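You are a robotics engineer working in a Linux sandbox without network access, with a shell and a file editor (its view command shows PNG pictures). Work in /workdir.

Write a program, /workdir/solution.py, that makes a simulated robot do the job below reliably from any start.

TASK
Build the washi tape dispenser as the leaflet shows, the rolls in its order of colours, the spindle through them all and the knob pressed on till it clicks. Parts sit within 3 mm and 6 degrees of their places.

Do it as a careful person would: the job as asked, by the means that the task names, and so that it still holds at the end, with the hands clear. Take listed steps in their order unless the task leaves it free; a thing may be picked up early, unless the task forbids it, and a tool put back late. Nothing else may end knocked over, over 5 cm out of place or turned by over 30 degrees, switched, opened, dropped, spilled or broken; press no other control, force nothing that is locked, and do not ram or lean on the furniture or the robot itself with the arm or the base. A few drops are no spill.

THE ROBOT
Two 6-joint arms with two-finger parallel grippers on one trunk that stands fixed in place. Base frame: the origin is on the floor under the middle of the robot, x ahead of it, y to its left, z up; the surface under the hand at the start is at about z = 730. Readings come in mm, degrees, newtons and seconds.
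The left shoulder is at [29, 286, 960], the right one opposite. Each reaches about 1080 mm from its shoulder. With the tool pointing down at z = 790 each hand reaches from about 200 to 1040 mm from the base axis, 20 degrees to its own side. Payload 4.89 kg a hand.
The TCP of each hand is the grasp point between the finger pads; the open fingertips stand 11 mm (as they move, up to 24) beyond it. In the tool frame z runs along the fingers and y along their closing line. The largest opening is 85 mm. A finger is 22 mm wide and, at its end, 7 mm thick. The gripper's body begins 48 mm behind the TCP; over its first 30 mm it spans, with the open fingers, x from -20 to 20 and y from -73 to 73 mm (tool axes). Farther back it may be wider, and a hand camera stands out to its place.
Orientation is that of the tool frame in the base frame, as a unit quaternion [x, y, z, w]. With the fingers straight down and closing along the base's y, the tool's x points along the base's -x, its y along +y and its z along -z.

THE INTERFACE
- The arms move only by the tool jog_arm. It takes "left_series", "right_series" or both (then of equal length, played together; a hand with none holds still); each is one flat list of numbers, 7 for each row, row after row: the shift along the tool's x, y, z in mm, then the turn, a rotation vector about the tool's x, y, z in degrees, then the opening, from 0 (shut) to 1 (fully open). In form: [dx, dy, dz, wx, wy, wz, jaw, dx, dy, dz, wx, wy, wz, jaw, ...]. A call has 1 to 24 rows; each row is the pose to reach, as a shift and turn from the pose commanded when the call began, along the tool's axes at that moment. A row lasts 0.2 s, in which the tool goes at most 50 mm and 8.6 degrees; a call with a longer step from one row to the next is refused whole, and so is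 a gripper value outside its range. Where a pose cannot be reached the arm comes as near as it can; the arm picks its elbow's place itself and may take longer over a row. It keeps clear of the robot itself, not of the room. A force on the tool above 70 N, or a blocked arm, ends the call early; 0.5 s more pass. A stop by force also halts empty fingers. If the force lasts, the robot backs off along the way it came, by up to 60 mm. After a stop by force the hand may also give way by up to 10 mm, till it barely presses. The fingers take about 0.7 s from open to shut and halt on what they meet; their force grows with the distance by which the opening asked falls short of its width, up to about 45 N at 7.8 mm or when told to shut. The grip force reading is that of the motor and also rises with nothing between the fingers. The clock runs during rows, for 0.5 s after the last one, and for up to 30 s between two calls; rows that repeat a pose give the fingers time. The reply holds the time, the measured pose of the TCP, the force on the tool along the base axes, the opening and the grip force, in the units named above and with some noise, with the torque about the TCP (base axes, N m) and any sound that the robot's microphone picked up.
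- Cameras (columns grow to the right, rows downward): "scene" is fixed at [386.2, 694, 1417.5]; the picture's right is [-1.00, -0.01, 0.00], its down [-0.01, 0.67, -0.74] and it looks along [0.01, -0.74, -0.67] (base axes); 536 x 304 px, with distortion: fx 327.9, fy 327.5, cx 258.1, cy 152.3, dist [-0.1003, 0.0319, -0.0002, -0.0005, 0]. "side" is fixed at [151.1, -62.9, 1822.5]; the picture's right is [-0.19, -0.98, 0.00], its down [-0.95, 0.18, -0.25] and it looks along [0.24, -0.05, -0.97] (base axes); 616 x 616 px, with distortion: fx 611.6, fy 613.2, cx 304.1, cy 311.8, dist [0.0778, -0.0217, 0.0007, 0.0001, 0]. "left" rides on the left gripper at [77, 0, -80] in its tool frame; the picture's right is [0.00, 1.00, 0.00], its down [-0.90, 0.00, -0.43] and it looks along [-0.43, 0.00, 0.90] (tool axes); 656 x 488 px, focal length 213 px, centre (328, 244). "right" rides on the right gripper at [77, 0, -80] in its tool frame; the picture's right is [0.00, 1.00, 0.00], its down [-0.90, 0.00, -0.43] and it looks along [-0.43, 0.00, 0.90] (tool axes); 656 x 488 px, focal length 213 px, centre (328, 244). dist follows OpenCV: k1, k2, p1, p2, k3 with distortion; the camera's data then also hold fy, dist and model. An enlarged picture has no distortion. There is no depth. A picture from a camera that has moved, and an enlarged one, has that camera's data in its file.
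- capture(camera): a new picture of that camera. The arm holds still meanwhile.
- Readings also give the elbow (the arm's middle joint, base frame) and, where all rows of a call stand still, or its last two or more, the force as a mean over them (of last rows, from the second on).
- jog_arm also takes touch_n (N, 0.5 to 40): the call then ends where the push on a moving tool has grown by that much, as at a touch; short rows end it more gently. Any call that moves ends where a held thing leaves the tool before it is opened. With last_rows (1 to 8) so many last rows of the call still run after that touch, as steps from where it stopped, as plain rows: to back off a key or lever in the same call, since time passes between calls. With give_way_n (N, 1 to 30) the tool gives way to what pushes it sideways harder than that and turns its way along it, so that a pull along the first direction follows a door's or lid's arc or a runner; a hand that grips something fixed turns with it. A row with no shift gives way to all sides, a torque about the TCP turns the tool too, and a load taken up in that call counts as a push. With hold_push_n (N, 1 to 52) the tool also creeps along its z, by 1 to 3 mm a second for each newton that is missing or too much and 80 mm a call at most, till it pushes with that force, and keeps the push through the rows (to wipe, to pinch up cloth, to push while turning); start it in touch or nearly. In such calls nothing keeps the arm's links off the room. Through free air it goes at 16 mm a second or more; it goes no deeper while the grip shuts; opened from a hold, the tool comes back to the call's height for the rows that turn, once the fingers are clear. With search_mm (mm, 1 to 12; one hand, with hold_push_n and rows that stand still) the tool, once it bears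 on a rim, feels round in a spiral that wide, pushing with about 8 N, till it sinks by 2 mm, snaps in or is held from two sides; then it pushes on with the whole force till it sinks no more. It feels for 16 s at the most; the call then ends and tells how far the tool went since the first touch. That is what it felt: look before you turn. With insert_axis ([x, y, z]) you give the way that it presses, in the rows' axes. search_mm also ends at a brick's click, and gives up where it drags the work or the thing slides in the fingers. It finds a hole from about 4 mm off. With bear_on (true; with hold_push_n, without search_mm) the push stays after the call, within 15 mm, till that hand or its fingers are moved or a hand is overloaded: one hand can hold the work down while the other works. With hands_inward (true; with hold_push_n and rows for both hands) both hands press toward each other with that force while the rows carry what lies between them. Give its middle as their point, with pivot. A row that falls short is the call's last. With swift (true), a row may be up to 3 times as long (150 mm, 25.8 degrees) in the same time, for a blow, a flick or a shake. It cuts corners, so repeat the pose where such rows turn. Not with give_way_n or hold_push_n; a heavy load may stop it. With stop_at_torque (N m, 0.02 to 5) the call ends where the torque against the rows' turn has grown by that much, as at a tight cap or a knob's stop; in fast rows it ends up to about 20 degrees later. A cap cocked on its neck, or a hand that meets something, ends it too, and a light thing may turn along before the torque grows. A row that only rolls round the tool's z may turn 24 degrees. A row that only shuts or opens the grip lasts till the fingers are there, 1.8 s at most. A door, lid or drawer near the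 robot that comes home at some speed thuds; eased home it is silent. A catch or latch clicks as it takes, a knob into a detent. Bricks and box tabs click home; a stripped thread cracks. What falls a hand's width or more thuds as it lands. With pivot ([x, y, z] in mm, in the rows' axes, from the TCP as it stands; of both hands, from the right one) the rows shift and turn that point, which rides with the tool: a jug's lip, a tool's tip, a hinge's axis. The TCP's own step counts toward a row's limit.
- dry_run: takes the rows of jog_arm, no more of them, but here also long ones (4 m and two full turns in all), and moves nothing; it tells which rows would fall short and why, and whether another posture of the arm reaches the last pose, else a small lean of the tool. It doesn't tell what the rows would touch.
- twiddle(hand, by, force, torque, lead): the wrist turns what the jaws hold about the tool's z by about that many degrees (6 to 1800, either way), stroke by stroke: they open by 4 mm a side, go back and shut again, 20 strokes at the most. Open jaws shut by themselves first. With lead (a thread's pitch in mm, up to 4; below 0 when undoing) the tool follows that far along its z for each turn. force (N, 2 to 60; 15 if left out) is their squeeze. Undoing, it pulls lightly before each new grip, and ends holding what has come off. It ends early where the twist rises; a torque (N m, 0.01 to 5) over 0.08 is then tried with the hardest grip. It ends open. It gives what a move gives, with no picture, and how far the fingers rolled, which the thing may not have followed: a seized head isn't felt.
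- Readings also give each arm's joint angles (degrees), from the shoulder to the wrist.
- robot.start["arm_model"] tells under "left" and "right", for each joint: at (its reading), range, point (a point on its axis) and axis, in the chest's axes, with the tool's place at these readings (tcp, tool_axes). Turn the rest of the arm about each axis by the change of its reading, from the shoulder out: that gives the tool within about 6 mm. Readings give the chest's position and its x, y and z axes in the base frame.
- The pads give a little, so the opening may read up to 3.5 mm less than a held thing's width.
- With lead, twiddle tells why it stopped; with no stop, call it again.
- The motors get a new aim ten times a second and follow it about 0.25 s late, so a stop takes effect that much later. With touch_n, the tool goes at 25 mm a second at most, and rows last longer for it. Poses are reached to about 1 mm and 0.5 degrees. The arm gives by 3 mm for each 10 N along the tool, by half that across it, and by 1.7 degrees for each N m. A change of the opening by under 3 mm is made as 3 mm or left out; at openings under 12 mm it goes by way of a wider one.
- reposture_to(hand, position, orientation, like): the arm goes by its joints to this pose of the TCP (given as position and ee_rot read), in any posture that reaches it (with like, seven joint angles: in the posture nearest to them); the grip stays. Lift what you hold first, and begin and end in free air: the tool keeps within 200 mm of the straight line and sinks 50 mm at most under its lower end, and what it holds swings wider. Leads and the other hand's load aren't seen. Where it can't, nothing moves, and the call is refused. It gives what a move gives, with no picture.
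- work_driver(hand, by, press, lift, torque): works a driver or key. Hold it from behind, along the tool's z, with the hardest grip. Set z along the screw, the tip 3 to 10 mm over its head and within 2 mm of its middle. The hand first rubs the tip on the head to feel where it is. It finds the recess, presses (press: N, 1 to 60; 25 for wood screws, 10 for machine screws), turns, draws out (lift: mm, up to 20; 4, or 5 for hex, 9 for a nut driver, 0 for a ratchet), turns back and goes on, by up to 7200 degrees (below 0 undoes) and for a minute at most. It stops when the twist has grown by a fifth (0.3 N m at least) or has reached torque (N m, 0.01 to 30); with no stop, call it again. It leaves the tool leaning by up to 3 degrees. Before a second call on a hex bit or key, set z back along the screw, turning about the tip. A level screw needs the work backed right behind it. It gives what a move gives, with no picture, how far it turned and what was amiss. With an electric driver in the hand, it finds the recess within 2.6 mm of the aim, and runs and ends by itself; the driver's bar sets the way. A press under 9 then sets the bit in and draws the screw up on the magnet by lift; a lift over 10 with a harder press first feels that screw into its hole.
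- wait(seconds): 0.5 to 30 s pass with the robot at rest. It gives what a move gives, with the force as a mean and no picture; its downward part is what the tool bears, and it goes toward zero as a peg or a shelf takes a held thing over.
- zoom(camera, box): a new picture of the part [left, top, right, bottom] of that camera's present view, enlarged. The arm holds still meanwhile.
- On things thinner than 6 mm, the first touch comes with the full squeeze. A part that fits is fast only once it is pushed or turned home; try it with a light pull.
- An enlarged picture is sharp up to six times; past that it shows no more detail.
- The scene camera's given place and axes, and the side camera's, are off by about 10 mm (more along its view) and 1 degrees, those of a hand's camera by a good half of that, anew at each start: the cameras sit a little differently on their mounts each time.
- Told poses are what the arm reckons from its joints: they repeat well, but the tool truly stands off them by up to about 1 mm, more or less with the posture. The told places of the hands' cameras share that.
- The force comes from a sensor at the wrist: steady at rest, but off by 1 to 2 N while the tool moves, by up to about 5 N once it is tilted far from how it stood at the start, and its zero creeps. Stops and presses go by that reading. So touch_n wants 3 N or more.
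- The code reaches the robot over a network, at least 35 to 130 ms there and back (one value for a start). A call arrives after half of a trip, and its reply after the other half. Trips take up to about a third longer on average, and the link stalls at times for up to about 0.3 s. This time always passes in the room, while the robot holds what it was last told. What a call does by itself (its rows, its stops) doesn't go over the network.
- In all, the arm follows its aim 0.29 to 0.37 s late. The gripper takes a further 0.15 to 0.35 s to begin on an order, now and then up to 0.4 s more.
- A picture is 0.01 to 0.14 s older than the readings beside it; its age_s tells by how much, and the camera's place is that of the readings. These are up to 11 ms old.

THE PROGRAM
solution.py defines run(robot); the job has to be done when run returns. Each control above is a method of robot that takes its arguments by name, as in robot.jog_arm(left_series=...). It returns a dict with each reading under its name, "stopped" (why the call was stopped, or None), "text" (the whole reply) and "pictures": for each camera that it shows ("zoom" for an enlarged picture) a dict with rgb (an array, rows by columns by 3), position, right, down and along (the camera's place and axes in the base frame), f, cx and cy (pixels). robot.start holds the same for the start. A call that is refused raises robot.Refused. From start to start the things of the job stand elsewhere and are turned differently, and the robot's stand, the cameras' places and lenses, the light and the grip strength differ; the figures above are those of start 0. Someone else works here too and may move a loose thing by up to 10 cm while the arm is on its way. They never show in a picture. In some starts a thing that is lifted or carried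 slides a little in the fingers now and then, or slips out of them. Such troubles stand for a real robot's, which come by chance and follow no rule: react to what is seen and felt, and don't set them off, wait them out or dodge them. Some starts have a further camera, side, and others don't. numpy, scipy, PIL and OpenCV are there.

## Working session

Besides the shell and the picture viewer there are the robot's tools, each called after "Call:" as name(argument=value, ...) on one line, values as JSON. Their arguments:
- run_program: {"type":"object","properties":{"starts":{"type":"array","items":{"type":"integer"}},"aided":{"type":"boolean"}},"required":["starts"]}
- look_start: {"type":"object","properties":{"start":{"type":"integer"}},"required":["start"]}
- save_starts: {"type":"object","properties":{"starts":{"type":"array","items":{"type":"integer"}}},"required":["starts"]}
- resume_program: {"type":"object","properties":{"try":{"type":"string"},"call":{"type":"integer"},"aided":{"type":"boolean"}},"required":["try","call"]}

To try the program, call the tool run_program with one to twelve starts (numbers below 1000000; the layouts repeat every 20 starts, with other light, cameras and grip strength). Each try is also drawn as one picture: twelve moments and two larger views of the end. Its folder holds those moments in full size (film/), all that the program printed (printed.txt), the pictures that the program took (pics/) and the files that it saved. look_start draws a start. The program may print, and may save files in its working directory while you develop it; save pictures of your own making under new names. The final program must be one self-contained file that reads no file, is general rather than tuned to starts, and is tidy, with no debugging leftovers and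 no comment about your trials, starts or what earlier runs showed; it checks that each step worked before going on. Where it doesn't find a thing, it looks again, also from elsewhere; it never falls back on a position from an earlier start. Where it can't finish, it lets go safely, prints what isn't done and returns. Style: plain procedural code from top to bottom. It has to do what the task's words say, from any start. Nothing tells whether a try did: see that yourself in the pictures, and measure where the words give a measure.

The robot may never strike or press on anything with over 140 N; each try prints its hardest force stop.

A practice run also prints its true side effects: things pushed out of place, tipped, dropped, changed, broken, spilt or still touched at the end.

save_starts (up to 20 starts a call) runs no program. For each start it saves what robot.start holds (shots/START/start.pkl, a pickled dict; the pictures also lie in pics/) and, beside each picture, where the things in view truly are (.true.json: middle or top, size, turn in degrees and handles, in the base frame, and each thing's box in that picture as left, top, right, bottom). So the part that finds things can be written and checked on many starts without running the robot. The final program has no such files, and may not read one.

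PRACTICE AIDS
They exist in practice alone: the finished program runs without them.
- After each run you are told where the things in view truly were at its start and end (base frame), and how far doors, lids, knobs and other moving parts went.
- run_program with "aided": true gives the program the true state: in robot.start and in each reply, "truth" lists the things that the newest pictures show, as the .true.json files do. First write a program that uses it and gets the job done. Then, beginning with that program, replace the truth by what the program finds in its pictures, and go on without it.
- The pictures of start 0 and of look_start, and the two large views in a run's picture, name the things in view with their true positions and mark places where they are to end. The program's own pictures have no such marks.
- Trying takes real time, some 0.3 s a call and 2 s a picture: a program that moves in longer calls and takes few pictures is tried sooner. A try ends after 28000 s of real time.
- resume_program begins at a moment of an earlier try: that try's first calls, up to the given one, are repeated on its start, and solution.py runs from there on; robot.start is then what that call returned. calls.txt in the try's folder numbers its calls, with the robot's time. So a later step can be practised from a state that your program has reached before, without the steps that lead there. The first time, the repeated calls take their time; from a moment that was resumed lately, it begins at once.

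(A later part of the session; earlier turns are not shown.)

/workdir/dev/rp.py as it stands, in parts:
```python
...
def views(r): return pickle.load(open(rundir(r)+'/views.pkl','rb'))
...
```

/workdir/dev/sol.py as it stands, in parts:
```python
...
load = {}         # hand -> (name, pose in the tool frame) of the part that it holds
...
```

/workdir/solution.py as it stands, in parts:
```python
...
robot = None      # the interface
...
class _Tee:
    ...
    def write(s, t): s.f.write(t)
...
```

View /workdir/runs/029_start8/film/06_661s.png

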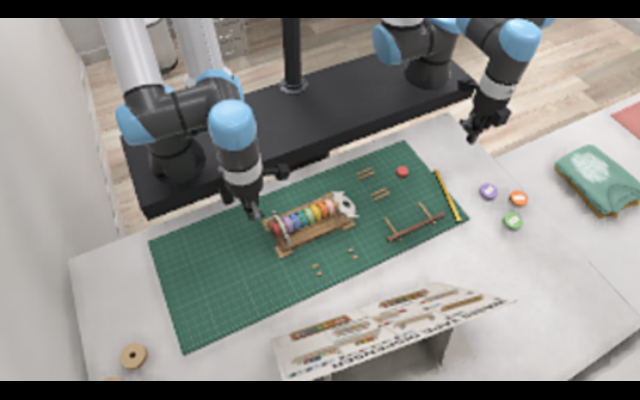

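```bash
cd /workdir; cat dev/dbg.py | head -80; python3 - <<'E'
import pickle
V=pickle.load(open('/workdir/runs/029_start8/views.pkl','rb'))
print(V[66].keys())
L=pickle.load(open('/workdir/runs/029_start8/log.pkl','rb'))
print(type(L),len(L)); print(str(L[403])[:1500])
E
```

```text
# ==== development wrapper ====
import pickle as _pk, traceback as _tb, sys as _sys
_run = run
FAULTS, SEED = {}, 0
TRUTH, VIEWS, EVENTS = {}, [], []
class _Rec:
    def __init__(s, r):
        s.r = r; s.start = r.start; s.Refused = r.Refused; s.log = [('start', {}, s.pack(r.start))]
        s.busy, s.drops, s.rng = False, [], np.random.default_rng(int(abs(sum(r.start['left_position'])) * 10) + SEED)
    def pack(s, rep):
        return {k: v for k, v in rep.items() if k != 'pictures'}
    def __getattr__(s, name):
        def call(**kw):
            keys = [k for k in kw if k.endswith('_series')]
            hand = keys[0][:-7] if name == 'jog_arm' and len(kw) == 1 else None
            if hand in load and len(kw[keys[0]]) >= 21 and not s.busy:
                part = load[hand][0]
                if s.drops.count(part) < 1 and s.rng.random() < FAULTS.get(kind(part), 0):
                    s.busy = True; s.drops.append(part); rows = kw[keys[0]]; jaw = rows[-1]
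                    s.jog_arm(**{keys[0]: rows[:7 * s.rng.integers(1, len(rows) // 7 + 1)]})
                    s.jog_arm(**{keys[0]: [0.0] * 6 + [min(1, (reading[hand + '_width'] + 12) / 85)]})
                    rep = s.jog_arm(**{keys[0]: ([0.0] * 6 + [jaw]) * 4}); s.busy = False
                    print('DROP', part, rep[hand + '_position'], 'c%d' % (len(s.log) - 1))
                    return dict(rep, stopped='dropped')
            try: rep = getattr(s.r, name)(**kw)
            except s.r.Refused as e:
                s.log.append((name, kw, {'refused': str(e)})); raise
            s.log.append((name, kw, s.pack(rep)))
            text = rep.get('text', '')
            if rep.get('time', 0) - s.start['time'] > 1900 or 'the hardest at' in text: raise SystemError('watchdog ' + text[-300:])
            if name == 'jog_arm':
                odd = [l for l in text.split('\n') if not l.startswith(('left_', 'right_', 'time', 'chest')) and 'as much as was asked' not in l and 'joints allow' not in l and 'so far' not in l]
                if odd: print('   >> call', len(s.log) - 1, [l[:150] for l in odd])
            if 'truth' in rep: TRUTH.update({t['name'] + (str(round(t['centre'][0] / 40)) + str(round(t['centre'][1] / 40)) if 'cheek' in t['name'] else ''): t for t in rep['truth']})
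            return rep
        return call
def note(tag, name, pose, score):
    key = {'rail': 'wooden back rail', 'bar': 'gold front bar'}.get(name, name.split()[-1])
    T = [t for n, t in TRUTH.items() if (key + ' washi' in n if name in ROLLS else key in n and 'washi' not in n)]
    e = min((pose[:3, 3] - t['centre'] for t in T), key=length).round(1) if T else ''
    print(' ', tag, name, '%.2f' % score, pose[:3, 3].round(1), 'tilt %.0f' % angle_between(pose[:3, 2], UP), e, 't%.0f v%d c%d' % (reading['time'], len(VIEWS) - 1, len(robot.log) - 1))
np.set_printoptions(suppress=True, linewidth=200)
_photo = photo
def photo(hand, points=None):
    v = _photo(hand, points)
    f = _sys._getframe(1)
    VIEWS.append(dict({k: x for k, x in v.items() if k not in ('image', 'glare', 'burnt', 'likeness', 'rgb')}, png=cv2.imencode('.png', v['rgb'])[1].tobytes(),
                      tag=f.f_code.co_name + '<' + f.f_back.f_code.co_name, call=len(robot.log) - 1,
                      state=_pk.dumps(dict(where=where, load=load, reading={k: x for k, x in reading.items() if k not in ('pictures', 'truth')}, aim=aim, opening=opening, mount=mount, lens=lens, shade=shade, handled=handled, heard=heard, unloaded=unloaded, done=done, failed=failed))))
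    return v
class _Tee:
    def __init__(s): s.f = open('trace.txt', 'w')
    def write(s, t): s.f.write(t)
    def flush(s): s.f.flush()
def run(r):
    rec = _Rec(r); out = _sys.stdout; _sys.stdout = _Tee()
    try: _run(rec)
    except Exception: print(_tb.format_exc()[-1500:])
    _sys.stdout.flush(); _sys.stdout = out
    print(''.join(l for l in open('trace.txt') if not l.startswith((' ', 'cal')))[-900:])
    _pk.dump(VIEWS, open('views.pkl', 'wb'))
    _pk.dump(rec.log, open('log.pkl', 'wb'))
dict_keys(['told', 'pose', 'f', 'hand', 'tool', 'centre', 'width', 'shade', 'png', 'tag', 'call', 'state'])
<class 'list'> 1282
('zoom', {'camera': 'right', 'box': [38, 0, 625, 437]}, {'stopped': None, 'text': '1.12 times; it has an f, cx and cy of its own', '1.12 times; it has an f, cx and cy of its own': '', 'truth': [{'name': 'white cheek', 'centre': [364.0, -93.0, 774.0], 'size': [8.0, 88.0, 57.0], 'yaw': 91.0, 'tilt': 0, 'foot_top_z': [746.0, 803.0]}, {'name': 'white cheek', 'centre': [365.0, -246.0, 774.0], 'size': [8.0, 88.0, 57.0], 'yaw': 90.0, 'tilt': 0, 'foot_top_z': [746.0, 803.0]}, {'name': 'pink washi roll', 'centre': [365.0, -111.0, 779.0], 'size': [43.0, 43.0, 15.0], 'yaw': 0.0, 'tilt': 90, 'foot_top_z': [749.0, 809.0]}, {'name': 'orange washi roll', 'centre': [365.0, -131.0, 779.0], 'size': [43.0, 43.0, 15.0], 'yaw': -180.0, 'tilt': 90, 'foot_top_z': [749.0, 809.0]}, {'name': 'yellow washi roll', 'centre': [365.0, -150.0, 779.0], 'size': [43.0, 43.0, 15.0], 'yaw': 0.0, 'tilt': 90, 'foot_top_z': [755.0, 804.0]}, {'name': 'green washi roll', 'centre': [365.0, -169.0, 779.0], 'size': [43.0, 43.0, 15.0], 'yaw': -180.0, 'tilt': 90, 'foot_top_z': [749.0, 809.0]}, {'name': 'teal washi roll', 'centre': [365.0, -189.0, 779.0], 'size': [43.0, 43.0, 15.0], 'yaw': -180.0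, 'tilt': 90, 'foot_top_z': [748.0, 809.0]}, {'name': 'blue washi roll', 'centre': [365.0, -209.0, 779.0], 'size': [43.0, 43.0, 15.0], 'yaw': -180.0, 'tilt': 90, 'foot_top_z': [750.0, 809.0]}, {'name': 'purple washi roll', 'centre': [365.0, -227.0, 779.0], 'size': [43.0, 43.0, 15.0], 'yaw': 0.0, 'tilt': 90, 'foot_top_z': [752.0, 80
```

```bash
cd /workdir; sed -n 1,95p runs/029_start8/trace.txt | cut -c1-200
```

```text
cal right 4 True [ 365.1 -169.5  738.     0.     0.     0. ] [ -2.5  -0.8 -15.3  -0.3  -0.4  -0. ]
cal left 4 True [ 364.9 -170.7  738.     0.     0.     0. ] [-2.1 -3.1  1.2  0.4 -0.3 -0.3]
  survey spindle 0.79 [ 491. -165.  760.]
  survey rail 0.51 [510.  73. 744.]
  survey bar 0.92 [455. 214. 744.]
  survey left cheek 0.69 [370.  49. 772.]
  survey right cheek 0.84 [290.  50. 772.]
  survey pink 0.5 [ 300. -307.  745.]
  survey orange 0.42 [ 477. -545.  746.]
  survey yellow 0.36 [ 315. -567.  745.]
  survey green 0.49 [ 463. -373.  746.]
  survey teal 0.18 [ 385. -510.  747.]
  survey blue 0.43 [ 383. -360.  745.]
  survey purple 0.48 [ 210. -426.  742.]
  survey knob 0.69 [334. 147. 746.]
  confirm left cheek 0.81 [369.7  49.3 771.3] tilt 0 [-0.3 -0.7  5.3] t90 v13 c50
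  hover left cheek 0.93 [369.8  49.4 771.3] tilt 0 [-0.2 -0.6  5.3] t93 v14 c53
  took left cheek left 8.0 [ 0.4  0.1 -0.4 -0.   0.2  0.2] tilt 0
  held left cheek 0.91 [-0.1  0.2 -0.1] [ 0.9 -0.5 28.4] [ 0.4 -0.  28.1]
  base [-0.   0.3  0.5 -0.  -0.  -0.1] 0.84
  lower left cheek 0 [ 0.2 -0.2 -0.3] [-0.8  0.6  0. ]
  confirm left cheek 0.95 [365.3 -94.4 779.1] tilt 0 [ 0.3 -0.4  5.1] t117 v16 c70
  seated? left cheek [[0.3, -0.5, 0.0]] 0.5
  confirm right cheek 0.92 [289.8  49.6 771.3] tilt 0 [-0.2 -0.4  5.3] t119 v17 c73
  hover right cheek 0.95 [289.9  49.5 771.2] tilt 0 [-0.1 -0.5  5.2] t124 v18 c76
  took right cheek left 8.0 [ 0.   0.4 -0.3  0.  -0.1  0. ] tilt 0
  held right cheek 0.90 [-0.  -0.2 -0. ] [-0.  -0.3 27.8] [ 0.   0.  28.2]
  base [-0.   0.2  0.5  0.  -0.   0. ] 0.87
  lower right cheek 0 [ 0.1 -0.1  0.4] [-0.1  0.2  0.8]
  confirm right cheek 0.75 [ 364.8 -247.2  779.8] tilt 0 [-0.2 -0.2  5.8] t149 v20 c93
  seated? right cheek [[-0.1, -0.3, 0.3]] 0.1
  confirm pink 0.93 [ 299.9 -305.7  745.4] tilt 0 [-0.1  0.3  0.4] t156 v21 c98
  hover pink 0.86 [ 300.2 -305.6  745.9] tilt 0 [0.2 0.4 0.9] t159 v22 c101
  took pink right 41.6 [ 0.4  0.2  0.6 -0.1  0.  -0. ] tilt 15
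  held pink 0.85 [ 0.1 -0.3  0. ] [ 0.1 -0.6 20.3] [ 0.4  0.  18.6]
  meet [-0.5 -0.4  1.2] [0.6 0.4 0. ]
  held pink 0.78 [-0.  1.  0.] [-0.8  0.2 14.7] [ 1.1  0.  13.3]
  base [-0.   0.1  0.4 -0.   0.   0.1] 0.76
  lower pink 0 [ 0.3 -0.2  6.2] [-0.5  0.9  0.2]
  held pink 0.80 [0.  0.1 0. ] [-1.3  0.3 14.5] [-0.8  0.2 14.7]
  base [-0.2  0.   0.3  0.   0.   0.1] 0.66
  lower pink 0.6 [ 0.3 -0.1 -1.9] [-0.3 -0.2  0.2]
  confirm pink 0.54 [ 364.5 -112.5  777.5] tilt 90 [-0.5 -1.5 -1.5] t216 v27 c137
  seated? pink [[-0.1, 0.9, -0.0]] 0.2
  confirm orange 0.92 [ 476.2 -545.7  746.5] tilt 1 [0.2 0.3 1.5] t222 v28 c142
  hover orange 0.91 [ 476.2 -545.6  745.7] tilt 0 [0.2 0.4 0.7] t225 v29 c145
  took orange right 41.6 [-0.  -0.6 -0.2 -0.2 -0.1 -0.1] tilt 0
  held orange 0.90 [-0.  -0.8  0. ] [-1.  -0.8 18. ] [-0.   0.  16.3]
  meet [-1.2 -0.5  1.6] [ 0.3 -0.4  0. ]
  held orange 0.85 [0.  1.  0.1] [ 0.4  0.5 15. ] [ 1.9 -0.2 13.8]
  base [ 0.1  0.4  0.5 -0.   0.   0.2] 0.74
  lower orange 0 [ 0.5 -0.2 -1.3] [-0.2  0.  -0.5]
  confirm orange 0.72 [ 364.8 -132.4  778.2] tilt 90 [-0.2 -1.4 -0.8] t271 v33 c175
  seated? orange [[-0.2, -0.4, 0.0]] 0.3
  confirm yellow 0.92 [ 314.1 -567.6  745.9] tilt 0 [0.1 0.4 0.9] t276 v34 c180
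  hover yellow 0.95 [ 314.1 -567.7  746.1] tilt 0 [0.1 0.3 1.1] t282 v35 c183
  took yellow right 41.6 [ 0.5 -0.5  0.2 -0.1  0.   0.1] tilt 15
  held yellow 0.90 [-0.  -0.3 -0. ] [-0.7 -1.  18.2] [ 0.5 -0.  16.7]
  meet [-0.7 -0.3  1.6] [-0.5 -0.3 -0. ]
  held yellow 0.84 [0.  1.1 0. ] [ 0.1  0.2 14.4] [ 1.3  0.1 13. ]
  base [-0.   0.2  0.4 -0.  -0.   0.3] 0.81
  lower yellow 0 [-0.1  0.3 -1.3] [0.6 0.2 1. ]
  confirm yellow 0.74 [ 364.6 -151.8  778.9] tilt 86 [-0.4 -1.8 -0.1] t330 v39 c213
  seated? yellow [[-0.3, -0.5, 0.0]] 3.9
  confirm green 0.87 [ 462.2 -371.6  746.2] tilt 0 [0.2 0.4 1.2] t337 v40 c218
  hover green 0.85 [ 462.2 -371.6  746.1] tilt 0 [0.2 0.4 1.1] t339 v41 c221
  took green right 42.0 [ 0.5 -0.2  0.2  0.   0.1 -0.1] tilt 0
DROP green [462.4, -371.2, 772.5] c228
351 s: the right arm was stopped
  held green 0.80 [ 0.2 -0.9  0. ] [-0.4 -1.  28.5] [ 0.5  0.  16.7]
  meet [-1.3 -0.6  1.8] [ 1.   0.1 -0. ]
  held green 0.82 [-0.   0.9  0. ] [ 0.2  0.5 15.1] [ 1.9 -0.  13.9]
  base [ 0.2 -0.1  0.5 -0.  -0.   0.3] 0.80
  lower green 0 [ 0.1  0.4 -1.4] [ 0.5 -0.4  0.6]
  confirm green 0.51 [ 365.1 -170.2  778.1] tilt 90 [ 0.1 -1.2 -0.9] t389 v45 c253
  seated? green [[-0.2, 0.8, 0.0]] 0.1
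  confirm teal 0.91 [ 388.2 -511.7  746.5] tilt 0 [0.2 0.3 1.5] t396 v46 c258
  hover teal 0.87 [ 388.2 -511.7  745.5] tilt 0 [0.2 0.3 0.5] t398 v47 c261
  took teal right 42.0 [-0.4 -0.2  0.1 -0.   0.   0. ] tilt 0
  held teal 0.91 [-0.  -0.4 -0. ] [-1.8 -0.5 17.7] [-0.4  0.  16.6]
  meet [-1.5 -0.4  1.1] [ 0.4 -0.7 -0. ]
  held teal 0.86 [-0.   1.3 -0. ] [ 0.   0.2 15.3] [ 1.4  0.3 13.8]
  base [-0.   0.   0.5 -0.   0.   0.3] 0.87
  lower teal 0 [-0.2 -0.5 -2. ] [-0.4 -0.2  0.7]
  confirm teal 0.86 [ 365.1 -190.3  779.3] tilt 89 [ 0.1 -1.3  0.3] t446 v51 c291
  seated? teal [[0.0, -0.5, 0.0]] 1.2
  confirm blue 0.89 [ 383.1 -358.6  745.8] tilt 0 [0.1 0.4 0.8] t452 v52 c296
  hover blue 0.89 [ 383.1 -358.6  745.9] tilt 0 [0.1 0.4 0.9] t455 v53 c299
  took blue right 41.6 [ 0.3 -0.1  0.7  0.   0.1 -0.2] tilt 0
  held blue 0.92 [ 0.1 -0.3  0. ] [-0.4 -0.2 18.8] [ 0.3  0.  17.2]
  meet [-1.2 -0.7  1.2] [ 0.8 -0.   0. ]
  held blue 0.88 [-0.   1.2  0.1] [ 0.1  0.4 14.6] [ 1.8 -0.1 13. ]
  base [-0.  -0.3  0.3 -0.   0.   0.4] 0.87
  lower blue 0 [ 0.3 -0.4 -1.5] [-0.1  0.9 -0.3]
  confirm blue 0.82 [ 365.3 -209.3  777.9] tilt 90 [ 0.3 -0.3 -1.1] t503 v57 c329
```

```bash
cd /workdir; python3 - <<'E'
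import pickle
L=pickle.load(open('/workdir/runs/029_start8/log.pkl','rb'))
for i in range(380,480):
    n,kw,r=L[i]
    if 'truth' in r and n in('zoom','capture'):
        print(i,n,[(t['name'][:11],t['centre'],t['tilt']) for t in r['truth'] if any(k in t['name'] for k in('cheek','spindle','pink','orange','purple'))])
for i in range(402,426):
    n,kw,r=L[i]
    if n=='jog_arm':
        h='right' if 'right_series' in kw else 'left'
        print(i,h,r[h+'_position'],r[h+'_wrist_force'],r[h+'_torque'],[l for l in r['text'].split('\n') if not l.startswith(('left_','right_','time','chest'))])
E
```

```text
383 zoom [('white cheek', [364.0, -93.0, 774.0], 0), ('white cheek', [365.0, -246.0, 774.0], 0), ('pink washi ', [365.0, -111.0, 779.0], 90), ('orange wash', [365.0, -131.0, 779.0], 90), ('purple wash', [365.0, -227.0, 779.0], 90), ('wooden spin', [495.0, -166.0, 756.0], 90)]
388 zoom [('white cheek', [364.0, -93.0, 774.0], 0), ('white cheek', [365.0, -246.0, 774.0], 0), ('pink washi ', [365.0, -111.0, 779.0], 90), ('orange wash', [365.0, -131.0, 779.0], 90), ('purple wash', [365.0, -227.0, 779.0], 90), ('wooden spin', [495.0, -166.0, 756.0], 90), ('shut purple', [500.0, 330.0, 740.0], 0)]
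391 zoom [('white cheek', [364.0, -93.0, 774.0], 0), ('white cheek', [365.0, -246.0, 774.0], 0), ('pink washi ', [365.0, -111.0, 779.0], 90), ('orange wash', [365.0, -131.0, 779.0], 90), ('purple wash', [365.0, -227.0, 779.0], 90), ('wooden spin', [495.0, -166.0, 756.0], 90)]
395 zoom [('white cheek', [364.0, -93.0, 774.0], 0), ('white cheek', [365.0, -246.0, 774.0], 0), ('pink washi ', [365.0, -111.0, 779.0], 90), ('orange wash', [365.0, -131.0, 779.0], 90), ('purple wash', [365.0, -227.0, 779.0], 90), ('wooden spin', [495.0, -166.0, 756.0], 90), ('shut purple', [500.0, 330.0, 740.0], 0)]
403 zoom [('white cheek', [364.0, -93.0, 774.0], 0), ('white cheek', [365.0, -246.0, 774.0], 0), ('pink washi ', [365.0, -111.0, 779.0], 90), ('orange wash', [365.0, -131.0, 779.0], 90), ('purple wash', [365.0, -227.0, 779.0], 90), ('wooden spin', [366.0, -356.0, 778.0], 90), ('shut purple', [500.0, 330.0, 740.0], 0)]
430 zoom [('white cheek', [364.0, -61.0, 755.0], 118), ('white cheek', [365.0, -245.0, 775.0], 0), ('pink washi ', [365.0, -111.0, 779.0], 90), ('orange wash', [365.0, -130.0, 779.0], 90), ('purple wash', [365.0, -227.0, 779.0], 90), ('wooden spin', [365.0, -174.0, 778.0], 90), ('shut purple', [500.0, 330.0, 740.0], 0)]
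435 zoom [('white cheek', [364.0, -61.0, 755.0], 118), ('white cheek', [365.0, -245.0, 775.0], 0), ('pink washi ', [365.0, -111.0, 779.0], 90), ('orange wash', [365.0, -130.0, 779.0], 90), ('purple wash', [365.0, -227.0, 779.0], 90), ('wooden spin', [365.0, -174.0, 778.0], 90), ('shut purple', [500.0, 330.0, 740.0], 0)]
438 zoom [('white cheek', [364.0, -61.0, 755.0], 118), ('white cheek', [365.0, -245.0, 775.0], 0), ('pink washi ', [365.0, -111.0, 779.0], 90), ('orange wash', [365.0, -130.0, 779.0], 90), ('purple wash', [365.0, -227.0, 779.0], 90), ('wooden spin', [365.0, -174.0, 778.0], 90), ('shut purple', [500.0, 330.0, 740.0], 0)]
444 zoom [('white cheek', [364.0, -61.0, 755.0], 118), ('white cheek', [365.0, -245.0, 775.0], 0), ('pink washi ', [365.0, -111.0, 779.0], 90), ('orange wash', [365.0, -130.0, 779.0], 90), ('purple wash', [365.0, -227.0, 779.0], 90), ('wooden spin', [365.0, -174.0, 778.0], 90), ('shut purple', [500.0, 330.0, 740.0], 0)]
455 zoom [('white cheek', [364.0, -61.0, 755.0], 118), ('white cheek', [365.0, -245.0, 775.0], 0), ('pink washi ', [365.0, -111.0, 779.0], 90), ('orange wash', [365.0, -130.0, 779.0], 90), ('purple wash', [365.0, -227.0, 779.0], 90), ('wooden spin', [365.0, -174.0, 778.0], 90), ('shut purple', [500.0, 330.0, 740.0], 0)]
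458 zoom [('white cheek', [364.0, -61.0, 755.0], 118), ('white cheek', [365.0, -245.0, 775.0], 0), ('pink washi ', [365.0, -111.0, 779.0], 90), ('orange wash', [365.0, -130.0, 779.0], 90), ('purple wash', [365.0, -227.0, 779.0], 90), ('wooden spin', [365.0, -174.0, 778.0], 90), ('shut purple', [500.0, 330.0, 740.0], 0)]
464 zoom [('white cheek', [364.0, -61.0, 755.0], 118), ('white cheek', [365.0, -245.0, 775.0], 0), ('pink washi ', [365.0, -111.0, 779.0], 90), ('orange wash', [365.0, -130.0, 779.0], 90), ('purple wash', [365.0, -227.0, 779.0], 90), ('wooden spin', [365.0, -174.0, 778.0], 90), ('shut purple', [500.0, 330.0, 740.0], 0)]
470 zoom [('white cheek', [364.0, -61.0, 755.0], 118), ('white cheek', [365.0, -245.0, 775.0], 1), ('pink washi ', [365.0, -111.0, 779.0], 90), ('orange wash', [365.0, -130.0, 779.0], 90), ('purple wash', [365.0, -227.0, 779.0], 90), ('wooden spin', [365.0, -174.0, 778.0], 90)]
475 zoom [('white cheek', [365.0, -68.0, 760.0], 90), ('white cheek', [365.0, -246.0, 774.0], 0), ('pink washi ', [365.0, -111.0, 779.0], 90), ('orange wash', [365.0, -131.0, 779.0], 90), ('purple wash', [365.0, -227.0, 779.0], 90), ('wooden spin', [365.0, -174.0, 778.0], 90)]
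402 right [367.1, -420.5, 792.3] [0.9, -0.1, -0.8] [0.0, 0.13, 0.08] ["right joints allow a turn about the tool's z of: [130.0, -210.0]"]
404 right [367.4, -422.4, 791.8] [0.5, -0.4, -0.8] [0.02, 0.11, 0.06] ["right joints allow a turn about the tool's z of: [130.0, -210.0]"]
405 right [366.8, -379.4, 791.6] [0.1, -1.7, -0.9] [-0.08, 0.11, 0.09] ["right joints allow a turn about the tool's z of: [130.0, -220.0]", "stopped in row 14 (right hand): the force on the tool changed by as much as was asked; the commanded pose now lies on the row's line, as far along as the tool got"]
406 right [367.2, -387.1, 793.3] [0.7, 0.0, -1.4] [-0.01, 0.14, 0.06] ["right joints allow a turn about the tool's z of: [130.0, -210.0]"]
407 right [366.7, -379.2, 793.2] [-0.1, -1.7, -1.0] [-0.01, 0.12, 0.12] ["right joints allow a turn about the tool's z of: [130.0, -220.0]", "stopped in row 5 (right hand): the force on the tool changed by as much as was asked; the commanded pose now lies on the row's line, as far along as the tool got"]
408 right [366.7, -386.7, 789.6] [1.1, 0.0, -1.3] [0.03, 0.18, 0.09] ["right joints allow a turn about the tool's z of: [130.0, -210.0]"]
409 right [366.9, -309.1, 790.2] [-0.9, -1.5, 0.1] [0.09, 0.09, 0.12] ["right joints allow a turn about the tool's z of: [110.0, -230.0]"]
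410 right [366.5, -297.2, 790.1] [0.5, -1.6, -0.3] [0.09, 0.12, 0.07] ["right joints allow a turn about the tool's z of: [110.0, -230.0]", "stopped in row 5 (right hand): the force on the tool changed by as much as was asked; the commanded pose now lies on the row's line, as far along as the tool got"]
411 right [367.8, -305.2, 790.9] [-1.0, 0.8, -0.3] [-0.02, 0.14, 0.17] ["right joints allow a turn about the tool's z of: [110.0, -230.0]"]
412 right [367.3, -299.1, 791.6] [-1.9, -0.5, 1.1] [0.09, 0.17, 0.21] ["right joints allow a turn about the tool's z of: [110.0, -230.0]", "stopped in row 4 (right hand): the force on the tool changed by as much as was asked; the commanded pose now lies on the row's line, as far along as the tool got"]
413 right [365.5, -307.4, 791.2] [1.5, 0.4, -0.7] [0.05, 0.1, -0.02] ["right joints allow a turn about the tool's z of: [110.0, -230.0]"]
414 right [365.8, -282.7, 791.9] [1.6, -2.1, 2.7] [0.09, 0.16, 0.08] ["right joints allow a turn about the tool's z of: [110.0, -230.0]"]
415 right [364.9, -282.1, 791.0] [0.9, -0.6, -0.3] [0.08, 0.14, 0.08] ["right joints allow a turn about the tool's z of: [110.0, -230.0]"]
416 right [365.1, -307.7, 833.7] [0.9, -0.3, -0.9] [0.1, 0.14, 0.06] ["right joints allow a turn about the tool's z of: [110.0, -230.0]"]
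418 right [364.8, -345.2, 800.3] [0.6, -0.2, 0.5] [0.02, 0.1, 0.04] ["right joints allow a turn about the tool's z of: [110.0, -240.0]"]
420 left [364.5, -48.4, 819.8] [0.5, -0.1, 1.0] [0.07, 0.1, 0.01] ["left joints allow a turn about the tool's z of: [300.0, -40.0]"]
421 left [364.2, -73.1, 819.7] [0.7, 0.0, 0.4] [0.02, 0.13, -0.01] ["left joints allow a turn about the tool's z of: [300.0, -40.0]"]
422 right [366.0, -287.0, 799.6] [0.1, -1.0, 0.2] [0.09, 0.03, 0.01] ["right joints allow a turn about the tool's z of: [90.0, -250.0]"]
423 right [365.2, -284.1, 799.7] [0.2, -0.7, 0.4] [0.06, 0.05, 0.01] ["right joints allow a turn about the tool's z of: [90.0, -250.0]"]
424 left [365.1, -52.9, 819.9] [0.1, 0.3, -0.2] [-0.04, 0.03, 0.0] ["left joints allow a turn about the tool's z of: [300.0, -40.0]"]
425 right [365.3, -303.5, 800.0] [0.6, -0.2, 0.4] [0.02, 0.11, 0.03] ["right joints allow a turn about the tool's z of: [100.0, -250.0]"]
```

```bash
cd /workdir; grep -h "  fed" runs/02[0-9]_*/trace.txt | awk '{print $2,$3, ($4<3?"ok":($4<25?"late":($4>90?"entry":"mid")))}' | sort | uniq -c; for d in runs/02[0-9]_*; do echo $d $(grep "  fed" $d/trace.txt | awk '{printf "(%s,%s):%s ", $2,$3,$4}') '|' $(grep "  pushed" $d/trace.txt | head -2| awk '{printf "%s ", $2}'); done
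```

```text
      2 -1.5 1 mid
      2 -1.5 1 ok
      2 0 -0.5 late
      2 0 -0.5 mid
      1 0 -2 late
      3 0 1 entry
      1 0 1 mid
     53 0 1 ok
      2 0 2.5 entry
      1 0 2.5 late
      1 0 2.5 mid
      1 0 4 mid
      1 0 4 ok
      3 1.5 1 late
      1 1.5 1 mid
runs/020_start29 (0,1):0.0 | 0.0 0.0
runs/020_start30 (0,1):0.0 | 0.0 0.0
runs/020_start31 (0,1):0.0 | 0.0 0.0
runs/020_start32 (0,1):0.0 | 0.0 0.0
runs/020_start34 (0,1):0.0 | 0.0 0.0
runs/020_start35 (0,1):0.0 | 0.0 0.0
runs/020_start37 (0,1):0.0 | 0.0 0.0
runs/020_start39 (0,1):0.0 | 0.0 0.0
runs/021_start1 (0,1):0.0 | 6.0 0.0
runs/021_start10 (0,1):0.0 | 0.0 0.0
runs/021_start11 (0,1):0.0 | 0.0 0.0
runs/021_start13 (0,1):0.0 | 0.0 0.0
runs/021_start2 (0,1):38.7 (0,2.5):20.8 (0,-0.5):26.3 (1.5,1):22.3 (-1.5,1):25.9 (0,4):1.2 | 0.0 0.0
runs/021_start3 (0,1):0.0 | 0.0 0.0
runs/021_start4 (0,1):0.0 | 0.0 0.0
runs/021_start9 (0,1):0.0 | 6.4 0.0
runs/022_start2 |
runs/023_start10 |
runs/024_start3 |
runs/025_start40 (0,1):0.0 | 0.0 0.0
runs/025_start41 (0,1):0.0 | 6.1 0.0
runs/025_start42 (0,1):0.0 | 0.0 0.0
runs/025_start43 (0,1):0.0 | 0.0
runs/025_start44 (0,1):0.0 | 0.0 0.0
runs/025_start45 (0,1):96.3 (0,2.5):68.5 (0,-0.5):16.5 (1.5,1):17.4 (-1.5,1):0.0 | 0.0 0.0
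runs/025_start46 (0,1):0.0 | 0.0 0.0
runs/025_start47 (0,1):0.0 | 0.0 0.0
runs/025_start48 (0,1):0.0 | 0.0 0.0
runs/025_start53 (0,1):0.0 | 0.0
runs/025_start56 (0,1):0.0 | 0.0 0.0
runs/025_start58 (0,1):0.0 | 0.0 0.0
runs/026_start60 (0,1):0.0 | 0.0 0.0
runs/026_start61 (0,1):0.0 | 5.4 0.0
runs/026_start62 (0,1):0.0 | 0.0 0.0
runs/026_start63 (0,1):0.0 | 0.0 0.0
runs/026_start64 (0,1):0.0 | 0.0 0.0
runs/026_start66 (0,1):0.0 | 0.0 0.0
runs/026_start67 (0,1):0.0 | 0.0 0.0
runs/026_start69 (0,1):0.0 | 0.0 0.0
runs/026_start73 |
runs/026_start75 (0,1):0.0 | 6.9 0.0
runs/026_start78 (0,1):0.0 | 0.0 0.0
runs/026_start79 (0,1):0.0 | 0.0 0.0
runs/027_start1 (0,1):0.0 | 0.0 0.0
runs/027_start12 (0,1):0.0 | 0.0 0.0
runs/027_start13 (0,1):0.0 | 0.0 0.0
runs/027_start14 (0,1):0.0 | 0.0 0.0
runs/027_start15 (0,1):0.0 | 0.0 0.0
runs/027_start17 |
runs/027_start19 (0,1):0.0 | 0.0 0.0
runs/027_start5 (0,1):0.0 | 0.0 0.0
runs/027_start6 (0,1):0.0 | 0.0 0.0
runs/027_start8 (0,1):101.4 (0,2.5):101.0 (0,-0.5):27.1 (1.5,1):28.9 (-1.5,1):29.7 (0,4):28.5 (0,-2):16.8 (0,1):0.0 | 0.0
runs/028_start1 |
runs/028_start17 (0,1):0.0 | 0.0 0.0
runs/028_start19 (0,1):0.0 | 0.0 0.0
runs/028_start3 |
runs/028_start6 |
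runs/028_start9 |
runs/029_start1 (0,1):0.0 | 0.0 0.0
runs/029_start17 (0,1):0.0 | 0.0 0.0
runs/029_start19 (0,1):0.0 | 0.0 0.0
runs/029_start3 (0,1):0.0 | 0.0 0.0
runs/029_start6 (0,1):0.0 | 0.0 0.0
runs/029_start8 (0,1):97.6 (0,2.5):97.4 (0,-0.5):15.4 (1.5,1):17.3 (-1.5,1):0.0 | 0.0 0.0
```

```bash
cd /workdir; head -5 runs/029_start8/calls.txt; sed -n '300,330p' runs/029_start8/calls.txt | cut -c1-150; cat dev/build.py
```

```text
1 1.4 s jog_arm
2 2.5 s jog_arm
3 5.4 s jog_arm
4 7.8 s jog_arm
5 7.8 s capture
300 455.9 s dry_run
301 456.9 s jog_arm
302 460.0 s jog_arm
303 462.1 s jog_arm
304 463.4 s jog_arm
305 463.6 s dry_run
306 466.6 s jog_arm
307 466.6 s zoom
308 469.2 s jog_arm
309 469.2 s dry_run
310 473.4 s jog_arm
311 473.5 s zoom
312 476.4 s jog_arm
313 478.4 s jog_arm
314 479.8 s jog_arm
315 481.1 s jog_arm
316 481.2 s dry_run
317 484.1 s jog_arm
318 484.2 s dry_run
319 486.2 s jog_arm
320 486.3 s zoom
321 489.1 s jog_arm
322 492.0 s jog_arm
323 493.6 s jog_arm
324 495.6 s jog_arm
325 497.2 s jog_arm
326 499.1 s jog_arm
327 499.3 s dry_run
328 503.1 s jog_arm
329 503.1 s zoom
330 503.4 s dry_run
import sys,glob,os
parts=sys.argv[1:] or sorted(glob.glob('/workdir/dev/p[0-9]_*.py'))
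s=''.join(open(p).read() for p in parts)
clean=''.join(l for l in s.splitlines(True) if not l.rstrip().endswith('# DBG'))
compile(clean,'s','exec')
full=s+open('/workdir/dev/dbg.py').read()
if os.environ.get('RESUME'):
    import pickle,base64
    S={}
    for item in os.environ['RESUME'].split(','):
        d,i=item.split(':'); v=pickle.load(open('/workdir/runs/'+d+'/views.pkl','rb'))[int(i)]
        S[pickle.loads(v['state'])['reading']['time']]=base64.b64encode(v['state']); print(d,'resume at call',v['call']-1)
    resume='''
import base64
SKIP, STATES = [], %r
def get_bearings():
    globals()['get_bearings'] = _bearings
    for k, x in _pk.loads(base64.b64decode(STATES[min(STATES, key=lambda t: abs(t - reading['time']))])).items():
        if k != 'reading': globals()[k].update(x)
    SKIP.extend(done)
    for h in SIDE: aim[h] = tool(h)
    return True
def survey(): pass
'''%S
    resume='\n_bearings = get_bearings'+resume
else: resume=''
resume+='\n'+os.environ.get('EXTRA','')+'\n'
open('/workdir/dev/sol.py','w').write(full)
s=clean if os.environ.get('FINAL') else full+resume
open('/workdir/solution.py','w').write(s); compile(s,'s','exec'); print(len(clean.split('\n')),'lines')
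```

```bash
cd /workdir; sed -n '400,408p' runs/029_start8/calls.txt; python3 - <<'E'
import pickle, numpy as np
L=pickle.load(open('/workdir/runs/029_start8/log.pkl','rb'))
calls=[(i,L[i][0],{k:(np.array(v).tolist()) for k,v in L[i][1].items()}) for i in range(404,430) if L[i][0]=='jog_arm']
src='''
import cv2, numpy as np
CALLS=%r
def run(robot):
    for i,n,kw in CALLS:
        r=getattr(robot,n)(**kw)
        z=robot.zoom(camera='scene', box=[250,90,400,175])
        T=[(t['name'][:6],t['centre'],t['tilt']) for t in z['truth'] if any(k in t['name'] for k in('cheek','spindle','pink','purple','yellow'))]
        print(i,r['right_position'],r['left_position'],bool(r['stopped']),T)
'''%calls
open('/workdir/solution.py','w').write(src)
print(len(src))
E
cat runs/029_start8/pics/*000*scene*.json 2>/dev/null | head -30; ls runs/029_start8/pics | head
```

```text
400 608.5 s jog_arm
401 608.7 s dry_run
402 611.3 s jog_arm
403 611.3 s zoom
404 614.0 s jog_arm
405 617.3 s jog_arm
406 618.6 s jog_arm
407 620.2 s jog_arm
408 621.6 s jog_arm
25106
{"position": [842.0, -408.1, 1647.9], "right": [0.4413, 0.8974, 0.0], "down": [0.7478, -0.3677, -0.5529], "along": [-0.4961, 0.244, -0.8333], "f": 333.6, "cx": 258.1, "cy": 152.3, "fy": 333.1, "dist": [-0.1003, 0.0319, -0.0002, -0.0005, 0], "model": "radial", "age_s": 0.029}000_left.json
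000_left.png
000_right.json
000_right.png
000_scene.json
000_scene.png
000_side.json
000_side.png
006_left.json
006_left.png
```

```bash
cd /workdir; sed -i 's/box=\[250,90,400,175\]/box=[205,132,313,193]/' solution.py; grep -c "205,132" solution.py
```

```text
1
```

Call:
resume_program(try="029_start8", call=403, aided=true)

```text
start 8: the program ran to its end; ended at 660 s after 44 calls; force stops 0; side effects: none; picture: runs/030_start8/film.png
truly, at the start (base frame, mm): white cheek middle [370.0, 50.0, 766.0], turned 0.0 degrees; white cheek middle [290.0, 50.0, 766.0], turned 0.0 degrees; pink washi roll middle [300.0, -306.0, 745.0], turned 98.0 degrees; orange washi roll middle [476.0, -546.0, 745.0], turned -131.0 degrees; yellow washi roll middle [314.0, -568.0, 745.0], turned -80.0 degrees; green washi roll middle [462.0, -372.0, 745.0], turned -179.0 degrees; teal washi roll middle [388.0, -512.0, 745.0], turned -146.0 degrees; blue washi roll middle [383.0, -359.0, 745.0], turned -114.0 degrees; purple washi roll middle [211.0, -425.0, 742.0], turned 18.0 degrees; wooden spindle middle [495.0, -166.0, 756.0], turned -88.0 degrees; gold front bar middle [455.0, 215.0, 744.0], turned 164.0 degrees; wooden back rail middle [505.0, 75.0, 751.0], turned -90.0 degrees; red end knob middle [334.0, 147.0, 746.0], turned 91.0 degrees; dispenser leaflet middle [717.0, -182.0, 863.0], turned -97.0 degrees; red ribbon reel middle [500.0, -670.0, 739.0], turned -90.0 degrees; blue ribbon reel middle [595.0, -665.0, 739.0], turned -90.0 degrees
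truly, at the end (base frame, mm): white cheek middle [365.0, -93.0, 774.0], turned 90.0 degrees; white cheek middle [365.0, -246.0, 774.0], turned 90.0 degrees; pink washi roll middle [365.0, -111.0, 779.0], turned 0.0 degrees; orange washi roll middle [365.0, -130.0, 779.0], turned -180.0 degrees; yellow washi roll middle [365.0, -150.0, 779.0], turned 0.0 degrees; green washi roll middle [365.0, -170.0, 779.0], turned -180.0 degrees; teal washi roll middle [365.0, -188.0, 779.0], turned -180.0 degrees; blue washi roll middle [365.0, -208.0, 779.0], turned -180.0 degrees; purple washi roll middle [365.0, -227.0, 779.0], turned 0.0 degrees; wooden spindle middle [365.0, -174.0, 779.0], turned -180.0 degrees; gold front bar middle [455.0, 215.0, 744.0], turned 164.0 degrees; wooden back rail middle [505.0, 75.0, 751.0], turned -90.0 degrees; red end knob middle [334.0, 147.0, 746.0], turned 91.0 degrees; dispenser base middle [365.0, -169.0, 752.0], turned -90.0 degrees; shut purple tin middle [500.0, 330.0, 740.0], turned -78.0 degrees; green project board middle [385.0, -170.0, 738.0], turned -90.0 degrees
, ('wooden', [365.0, -216.0, 778.0], 91), ('shut p', [500.0, 330.0, 740.0], 0)]
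420 [365.3, -344.8, 800.1] [363.9, -48.2, 820.5] False [('white ', [365.0, -93.0, 774.0], 0), ('white ', [365.0, -246.0, 774.0], 0), ('pink w', [365.0, -111.0, 779.0], 90), ('yellow', [365.0, -150.0, 779.0], 90), ('purple', [365.0, -227.0, 779.0], 90), ('wooden', [365.0, -216.0, 778.0], 91)]
421 [365.3, -344.8, 800.2] [364.7, -72.6, 819.5] False [('white ', [365.0, -93.0, 775.0], 1), ('white ', [365.0, -246.0, 774.0], 0), ('pink w', [365.0, -111.0, 779.0], 90), ('yellow', [365.0, -150.0, 779.0], 90), ('purple', [365.0, -227.0, 779.0], 90), ('wooden', [365.0, -216.0, 778.0], 91)]
422 [366.3, -286.9, 800.2] [364.9, -72.6, 819.5] False [('white ', [365.0, -93.0, 775.0], 1), ('white ', [365.0, -246.0, 774.0], 0), ('pink w', [365.0, -111.0, 779.0], 90), ('yellow', [365.0, -150.0, 779.0], 90), ('purple', [365.0, -227.0, 779.0], 90), ('wooden', [365.0, -177.0, 779.0], 90)]
423 [365.9, -283.9, 800.2] [364.9, -72.6, 819.5] False [('white ', [365.0, -93.0, 775.0], 1), ('white ', [365.0, -246.0, 774.0], 0), ('pink w', [365.0, -111.0, 779.0], 90), ('yellow', [365.0, -150.0, 779.0], 90), ('purple', [365.0, -227.0, 779.0], 90), ('wooden', [365.0, -174.0, 779.0], 90)]
424 [366.0, -283.7, 800.2] [364.8, -52.6, 819.8] False [('white ', [365.0, -93.0, 774.0], 0), ('white ', [365.0, -246.0, 774.0], 0), ('pink w', [365.0, -111.0, 779.0], 90), ('yellow', [365.0, -150.0, 779.0], 90), ('purple', [365.0, -227.0, 779.0], 90), ('wooden', [365.0, -174.0, 779.0], 90)]
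425 [365.2, -303.9, 800.3] [365.0, -52.7, 819.9] False [('white ', [365.0, -93.0, 774.0], 0), ('white ', [365.0, -246.0, 774.0], 0), ('pink w', [365.0, -111.0, 779.0], 90), ('yellow', [365.0, -150.0, 779.0], 90), ('purple', [365.0, -227.0, 779.0], 90), ('wooden', [365.0, -174.0, 779.0], 90)]
427 [365.3, -303.8, 800.4] [419.9, 259.7, 930.0] False [('white ', [365.0, -93.0, 774.0], 0), ('white ', [365.0, -246.0, 774.0], 0), ('pink w', [365.0, -111.0, 779.0], 90), ('yellow', [365.0, -150.0, 779.0], 90), ('purple', [365.0, -227.0, 779.0], 90), ('wooden', [365.0, -174.0, 779.0], 90), ('shut p', [500.0, 330.0, 740.0], 0)]
429 [365.9, -310.8, 899.6] [419.9, 259.6, 930.0] False [('white ', [365.0, -93.0, 774.0], 0), ('white ', [365.0, -246.0, 774.0], 0), ('pink w', [365.0, -111.0, 779.0], 90), ('yellow', [365.0, -150.0, 779.0], 90), ('purple', [365.0, -227.0, 779.0], 90), ('wooden', [365.0, -174.0, 779.0], 90), ('shut p', [500.0, 330.0, 740.0], 0)]
```

```bash
cd /workdir; cat runs/030_start8/printed.txt | cut -c1-330; ls runs/030_start8/pics | tail -25
```

```text
404 [367.3, -421.9, 791.9] [419.1, 259.2, 928.9] False [('white ', [364.0, -93.0, 774.0], 0), ('white ', [365.0, -246.0, 774.0], 0), ('pink w', [365.0, -111.0, 779.0], 90), ('yellow', [365.0, -150.0, 779.0], 90), ('purple', [365.0, -227.0, 779.0], 90), ('wooden', [366.0, -357.0, 779.0], 88), ('shut p', [500.0, 330.0, 740.0], 0)]
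405 [367.0, -382.2, 791.3] [419.1, 259.3, 928.9] True [('white ', [365.0, -93.0, 774.0], 0), ('white ', [365.0, -243.0, 776.0], 6), ('pink w', [365.0, -111.0, 779.0], 90), ('yellow', [365.0, -150.0, 779.0], 90), ('purple', [365.0, -227.0, 779.0], 90), ('wooden', [366.0, -317.0, 779.0], 88), ('shut p', [500.0, 330.0, 740.0], 0)]
406 [366.8, -390.4, 792.7] [419.1, 259.2, 928.9] False [('white ', [365.0, -93.0, 774.0], 0), ('white ', [365.0, -248.0, 778.0], 5), ('pink w', [365.0, -111.0, 779.0], 90), ('yellow', [365.0, -150.0, 779.0], 90), ('purple', [365.0, -227.0, 779.0], 90), ('wooden', [366.0, -325.0, 780.0], 88), ('shut p', [500.0, 330.0, 740.0], 0)]
407 [366.9, -381.8, 793.5] [419.1, 259.3, 928.9] True [('white ', [364.0, -93.0, 774.0], 0), ('white ', [365.0, -243.0, 778.0], 7), ('pink w', [365.0, -111.0, 779.0], 90), ('yellow', [365.0, -150.0, 779.0], 90), ('purple', [365.0, -227.0, 779.0], 90), ('wooden', [366.0, -316.0, 781.0], 88), ('shut p', [500.0, 330.0, 740.0], 0)]
408 [367.0, -389.5, 789.5] [419.1, 259.2, 928.9] False [('white ', [364.0, -93.0, 774.0], 0), ('white ', [365.0, -246.0, 774.0], 0), ('pink w', [365.0, -111.0, 779.0], 90), ('yellow', [365.0, -150.0, 779.0], 90), ('purple', [365.0, -227.0, 779.0], 90), ('wooden', [366.0, -324.0, 777.0], 88), ('shut p', [500.0, 330.0, 740.0], 0)]
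409 [366.8, -311.9, 790.0] [419.1, 259.3, 928.9] False [('white ', [365.0, -93.0, 774.0], 0), ('white ', [365.0, -245.0, 774.0], 0), ('pink w', [365.0, -111.0, 779.0], 90), ('yellow', [365.0, -150.0, 779.0], 90), ('purple', [365.0, -227.0, 779.0], 90), ('wooden', [366.0, -247.0, 779.0], 87), ('shut p', [500.0, 330.0, 740.0], 0)]
410 [366.4, -297.1, 790.2] [419.1, 259.3, 928.9] True [('white ', [365.0, -93.0, 774.0], 0), ('white ', [365.0, -245.0, 774.0], 0), ('pink w', [365.0, -111.0, 779.0], 90), ('yellow', [365.0, -146.0, 780.0], 77), ('purple', [365.0, -227.0, 779.0], 90), ('wooden', [365.0, -232.0, 780.0], 85), ('shut p', [500.0, 330.0, 740.0], 0)]
411 [367.8, -305.1, 790.9] [419.1, 259.2, 928.9] False [('white ', [365.0, -93.0, 774.0], 0), ('white ', [366.0, -249.0, 775.0], 7), ('pink w', [365.0, -111.0, 779.0], 90), ('yellow', [365.0, -150.0, 779.0], 88), ('purple', [365.0, -227.0, 779.0], 90), ('wooden', [367.0, -240.0, 781.0], 85), ('shut p', [500.0, 330.0, 740.0], 0)]
412 [367.4, -299.2, 791.4] [419.0, 259.4, 928.9] True [('white ', [365.0, -93.0, 774.0], 0), ('white ', [366.0, -245.0, 775.0], 2), ('pink w', [365.0, -111.0, 779.0], 90), ('yellow', [365.0, -149.0, 780.0], 87), ('purple', [365.0, -227.0, 779.0], 90), ('wooden', [366.0, -234.0, 780.0], 87), ('shut p', [500.0, 330.0, 740.0], 0)]
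413 [365.2, -307.1, 791.4] [419.1, 259.3, 928.9] False [('white ', [365.0, -93.0, 774.0], 0), ('white ', [365.0, -247.0, 775.0], 2), ('pink w', [365.0, -111.0, 779.0], 90), ('yellow', [364.0, -153.0, 781.0], 99), ('purple', [365.0, -227.0, 779.0], 90), ('wooden', [364.0, -242.0, 780.0], 87), ('shut p', [500.0, 330.0, 740.0], 0)]
414 [365.5, -282.1, 791.8] [419.1, 259.3, 928.9] False [('white ', [365.0, -93.0, 774.0], 0), ('white ', [365.0, -246.0, 774.0], 0), ('pink w', [365.0, -111.0, 779.0], 90), ('yellow', [364.0, -146.0, 781.0], 77), ('purple', [365.0, -227.0, 779.0], 90), ('wooden', [365.0, -217.0, 780.0], 88), ('shut p', [500.0, 330.0, 740.0], 0)]
415 [365.1, -281.9, 790.9] [419.1, 259.3, 928.9] False [('white ', [365.0, -93.0, 774.0], 0), ('white ', [365.0, -246.0, 774.0], 0), ('pink w', [365.0, -111.0, 779.0], 90), ('yellow', [365.0, -150.0, 779.0], 90), ('purple', [365.0, -227.0, 779.0], 90), ('wooden', [365.0, -216.0, 778.0], 91), ('shut p', [500.0, 330.0, 740.0], 0)]
416 [365.0, -308.0, 833.8] [419.1, 259.2, 928.9] False [('white ', [365.0, -93.0, 774.0], 0), ('white ', [365.0, -246.0, 774.0], 0), ('pink w', [365.0, -111.0, 779.0], 90), ('yellow', [365.0, -150.0, 779.0], 90), ('purple', [365.0, -227.0, 779.0], 90), ('wooden', [365.0, -216.0, 778.0], 91), ('shut p', [500.0, 330.0, 740.0], 0)]
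418 [365.5, -344.9, 800.1] [419.2, 259.2, 928.9] False [('white ', [365.0, -93.0, 774.0], 0), ('white ', [365.0, -246.0, 774.0], 0), ('pink w', [365.0, -111.0, 779.0], 90), ('yellow', [365.0, -150.0, 779.0], 90), ('purple', [365.0, -227.0, 779.0], 90), ('wooden', [365.0, -216.0, 778.0], 91), ('shut p', [500.0, 330.0, 740.0], 0)]
420 [365.3, -344.8, 800.1] [363.9, -48.2, 820.5] False [('white ', [365.0, -93.0, 774.0], 0), ('white ', [365.0, -246.0, 774.0], 0), ('pink w', [365.0, -111.0, 779.0], 90), ('yellow', [365.0, -150.0, 779.0], 90), ('purple', [365.0, -227.0, 779.0], 90), ('wooden', [365.0, -216.0, 778.0], 91)]
421 [365.3, -344.8, 800.2] [364.7, -72.6, 819.5] False [('white ', [365.0, -93.0, 775.0], 1), ('white ', [365.0, -246.0, 774.0], 0), ('pink w', [365.0, -111.0, 779.0], 90), ('yellow', [365.0, -150.0, 779.0], 90), ('purple', [365.0, -227.0, 779.0], 90), ('wooden', [365.0, -216.0, 778.0], 91)]
422 [366.3, -286.9, 800.2] [364.9, -72.6, 819.5] False [('white ', [365.0, -93.0, 775.0], 1), ('white ', [365.0, -246.0, 774.0], 0), ('pink w', [365.0, -111.0, 779.0], 90), ('yellow', [365.0, -150.0, 779.0], 90), ('purple', [365.0, -227.0, 779.0], 90), ('wooden', [365.0, -177.0, 779.0], 90)]
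423 [365.9, -283.9, 800.2] [364.9, -72.6, 819.5] False [('white ', [365.0, -93.0, 775.0], 1), ('white ', [365.0, -246.0, 774.0], 0), ('pink w', [365.0, -111.0, 779.0], 90), ('yellow', [365.0, -150.0, 779.0], 90), ('purple', [365.0, -227.0, 779.0], 90), ('wooden', [365.0, -174.0, 779.0], 90)]
424 [366.0, -283.7, 800.2] [364.8, -52.6, 819.8] False [('white ', [365.0, -93.0, 774.0], 0), ('white ', [365.0, -246.0, 774.0], 0), ('pink w', [365.0, -111.0, 779.0], 90), ('yellow', [365.0, -150.0, 779.0], 90), ('purple', [365.0, -227.0, 779.0], 90), ('wooden', [365.0, -174.0, 779.0], 90)]
425 [365.2, -303.9, 800.3] [365.0, -52.7, 819.9] False [('white ', [365.0, -93.0, 774.0], 0), ('white ', [365.0, -246.0, 774.0], 0), ('pink w', [365.0, -111.0, 779.0], 90), ('yellow', [365.0, -150.0, 779.0], 90), ('purple', [365.0, -227.0, 779.0], 90), ('wooden', [365.0, -174.0, 779.0], 90)]
427 [365.3, -303.8, 800.4] [419.9, 259.7, 930.0] False [('white ', [365.0, -93.0, 774.0], 0), ('white ', [365.0, -246.0, 774.0], 0), ('pink w', [365.0, -111.0, 779.0], 90), ('yellow', [365.0, -150.0, 779.0], 90), ('purple', [365.0, -227.0, 779.0], 90), ('wooden', [365.0, -174.0, 779.0], 90), ('shut p', [500.0, 330.0, 740.0], 0)]
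429 [365.9, -310.8, 899.6] [419.9, 259.6, 930.0] False [('white ', [365.0, -93.0, 774.0], 0), ('white ', [365.0, -246.0, 774.0], 0), ('pink w', [365.0, -111.0, 779.0], 90), ('yellow', [365.0, -150.0, 779.0], 90), ('purple', [365.0, -227.0, 779.0], 90), ('wooden', [365.0, -174.0, 779.0], 90), ('shut p', [500.0, 330.0, 740.0], 0)]
467_zoom.png
469_zoom.json
469_zoom.png
471_zoom.json
471_zoom.png
473_zoom.json
473_zoom.png
475_zoom.json
475_zoom.png
477_zoom.json
477_zoom.png
479_zoom.json
479_zoom.png
481_zoom.json
481_zoom.png
483_zoom.json
483_zoom.png
485_zoom.json
485_zoom.png
487_zoom.json
487_zoom.png
490_zoom.json
490_zoom.png
492_zoom.json
492_zoom.png
```

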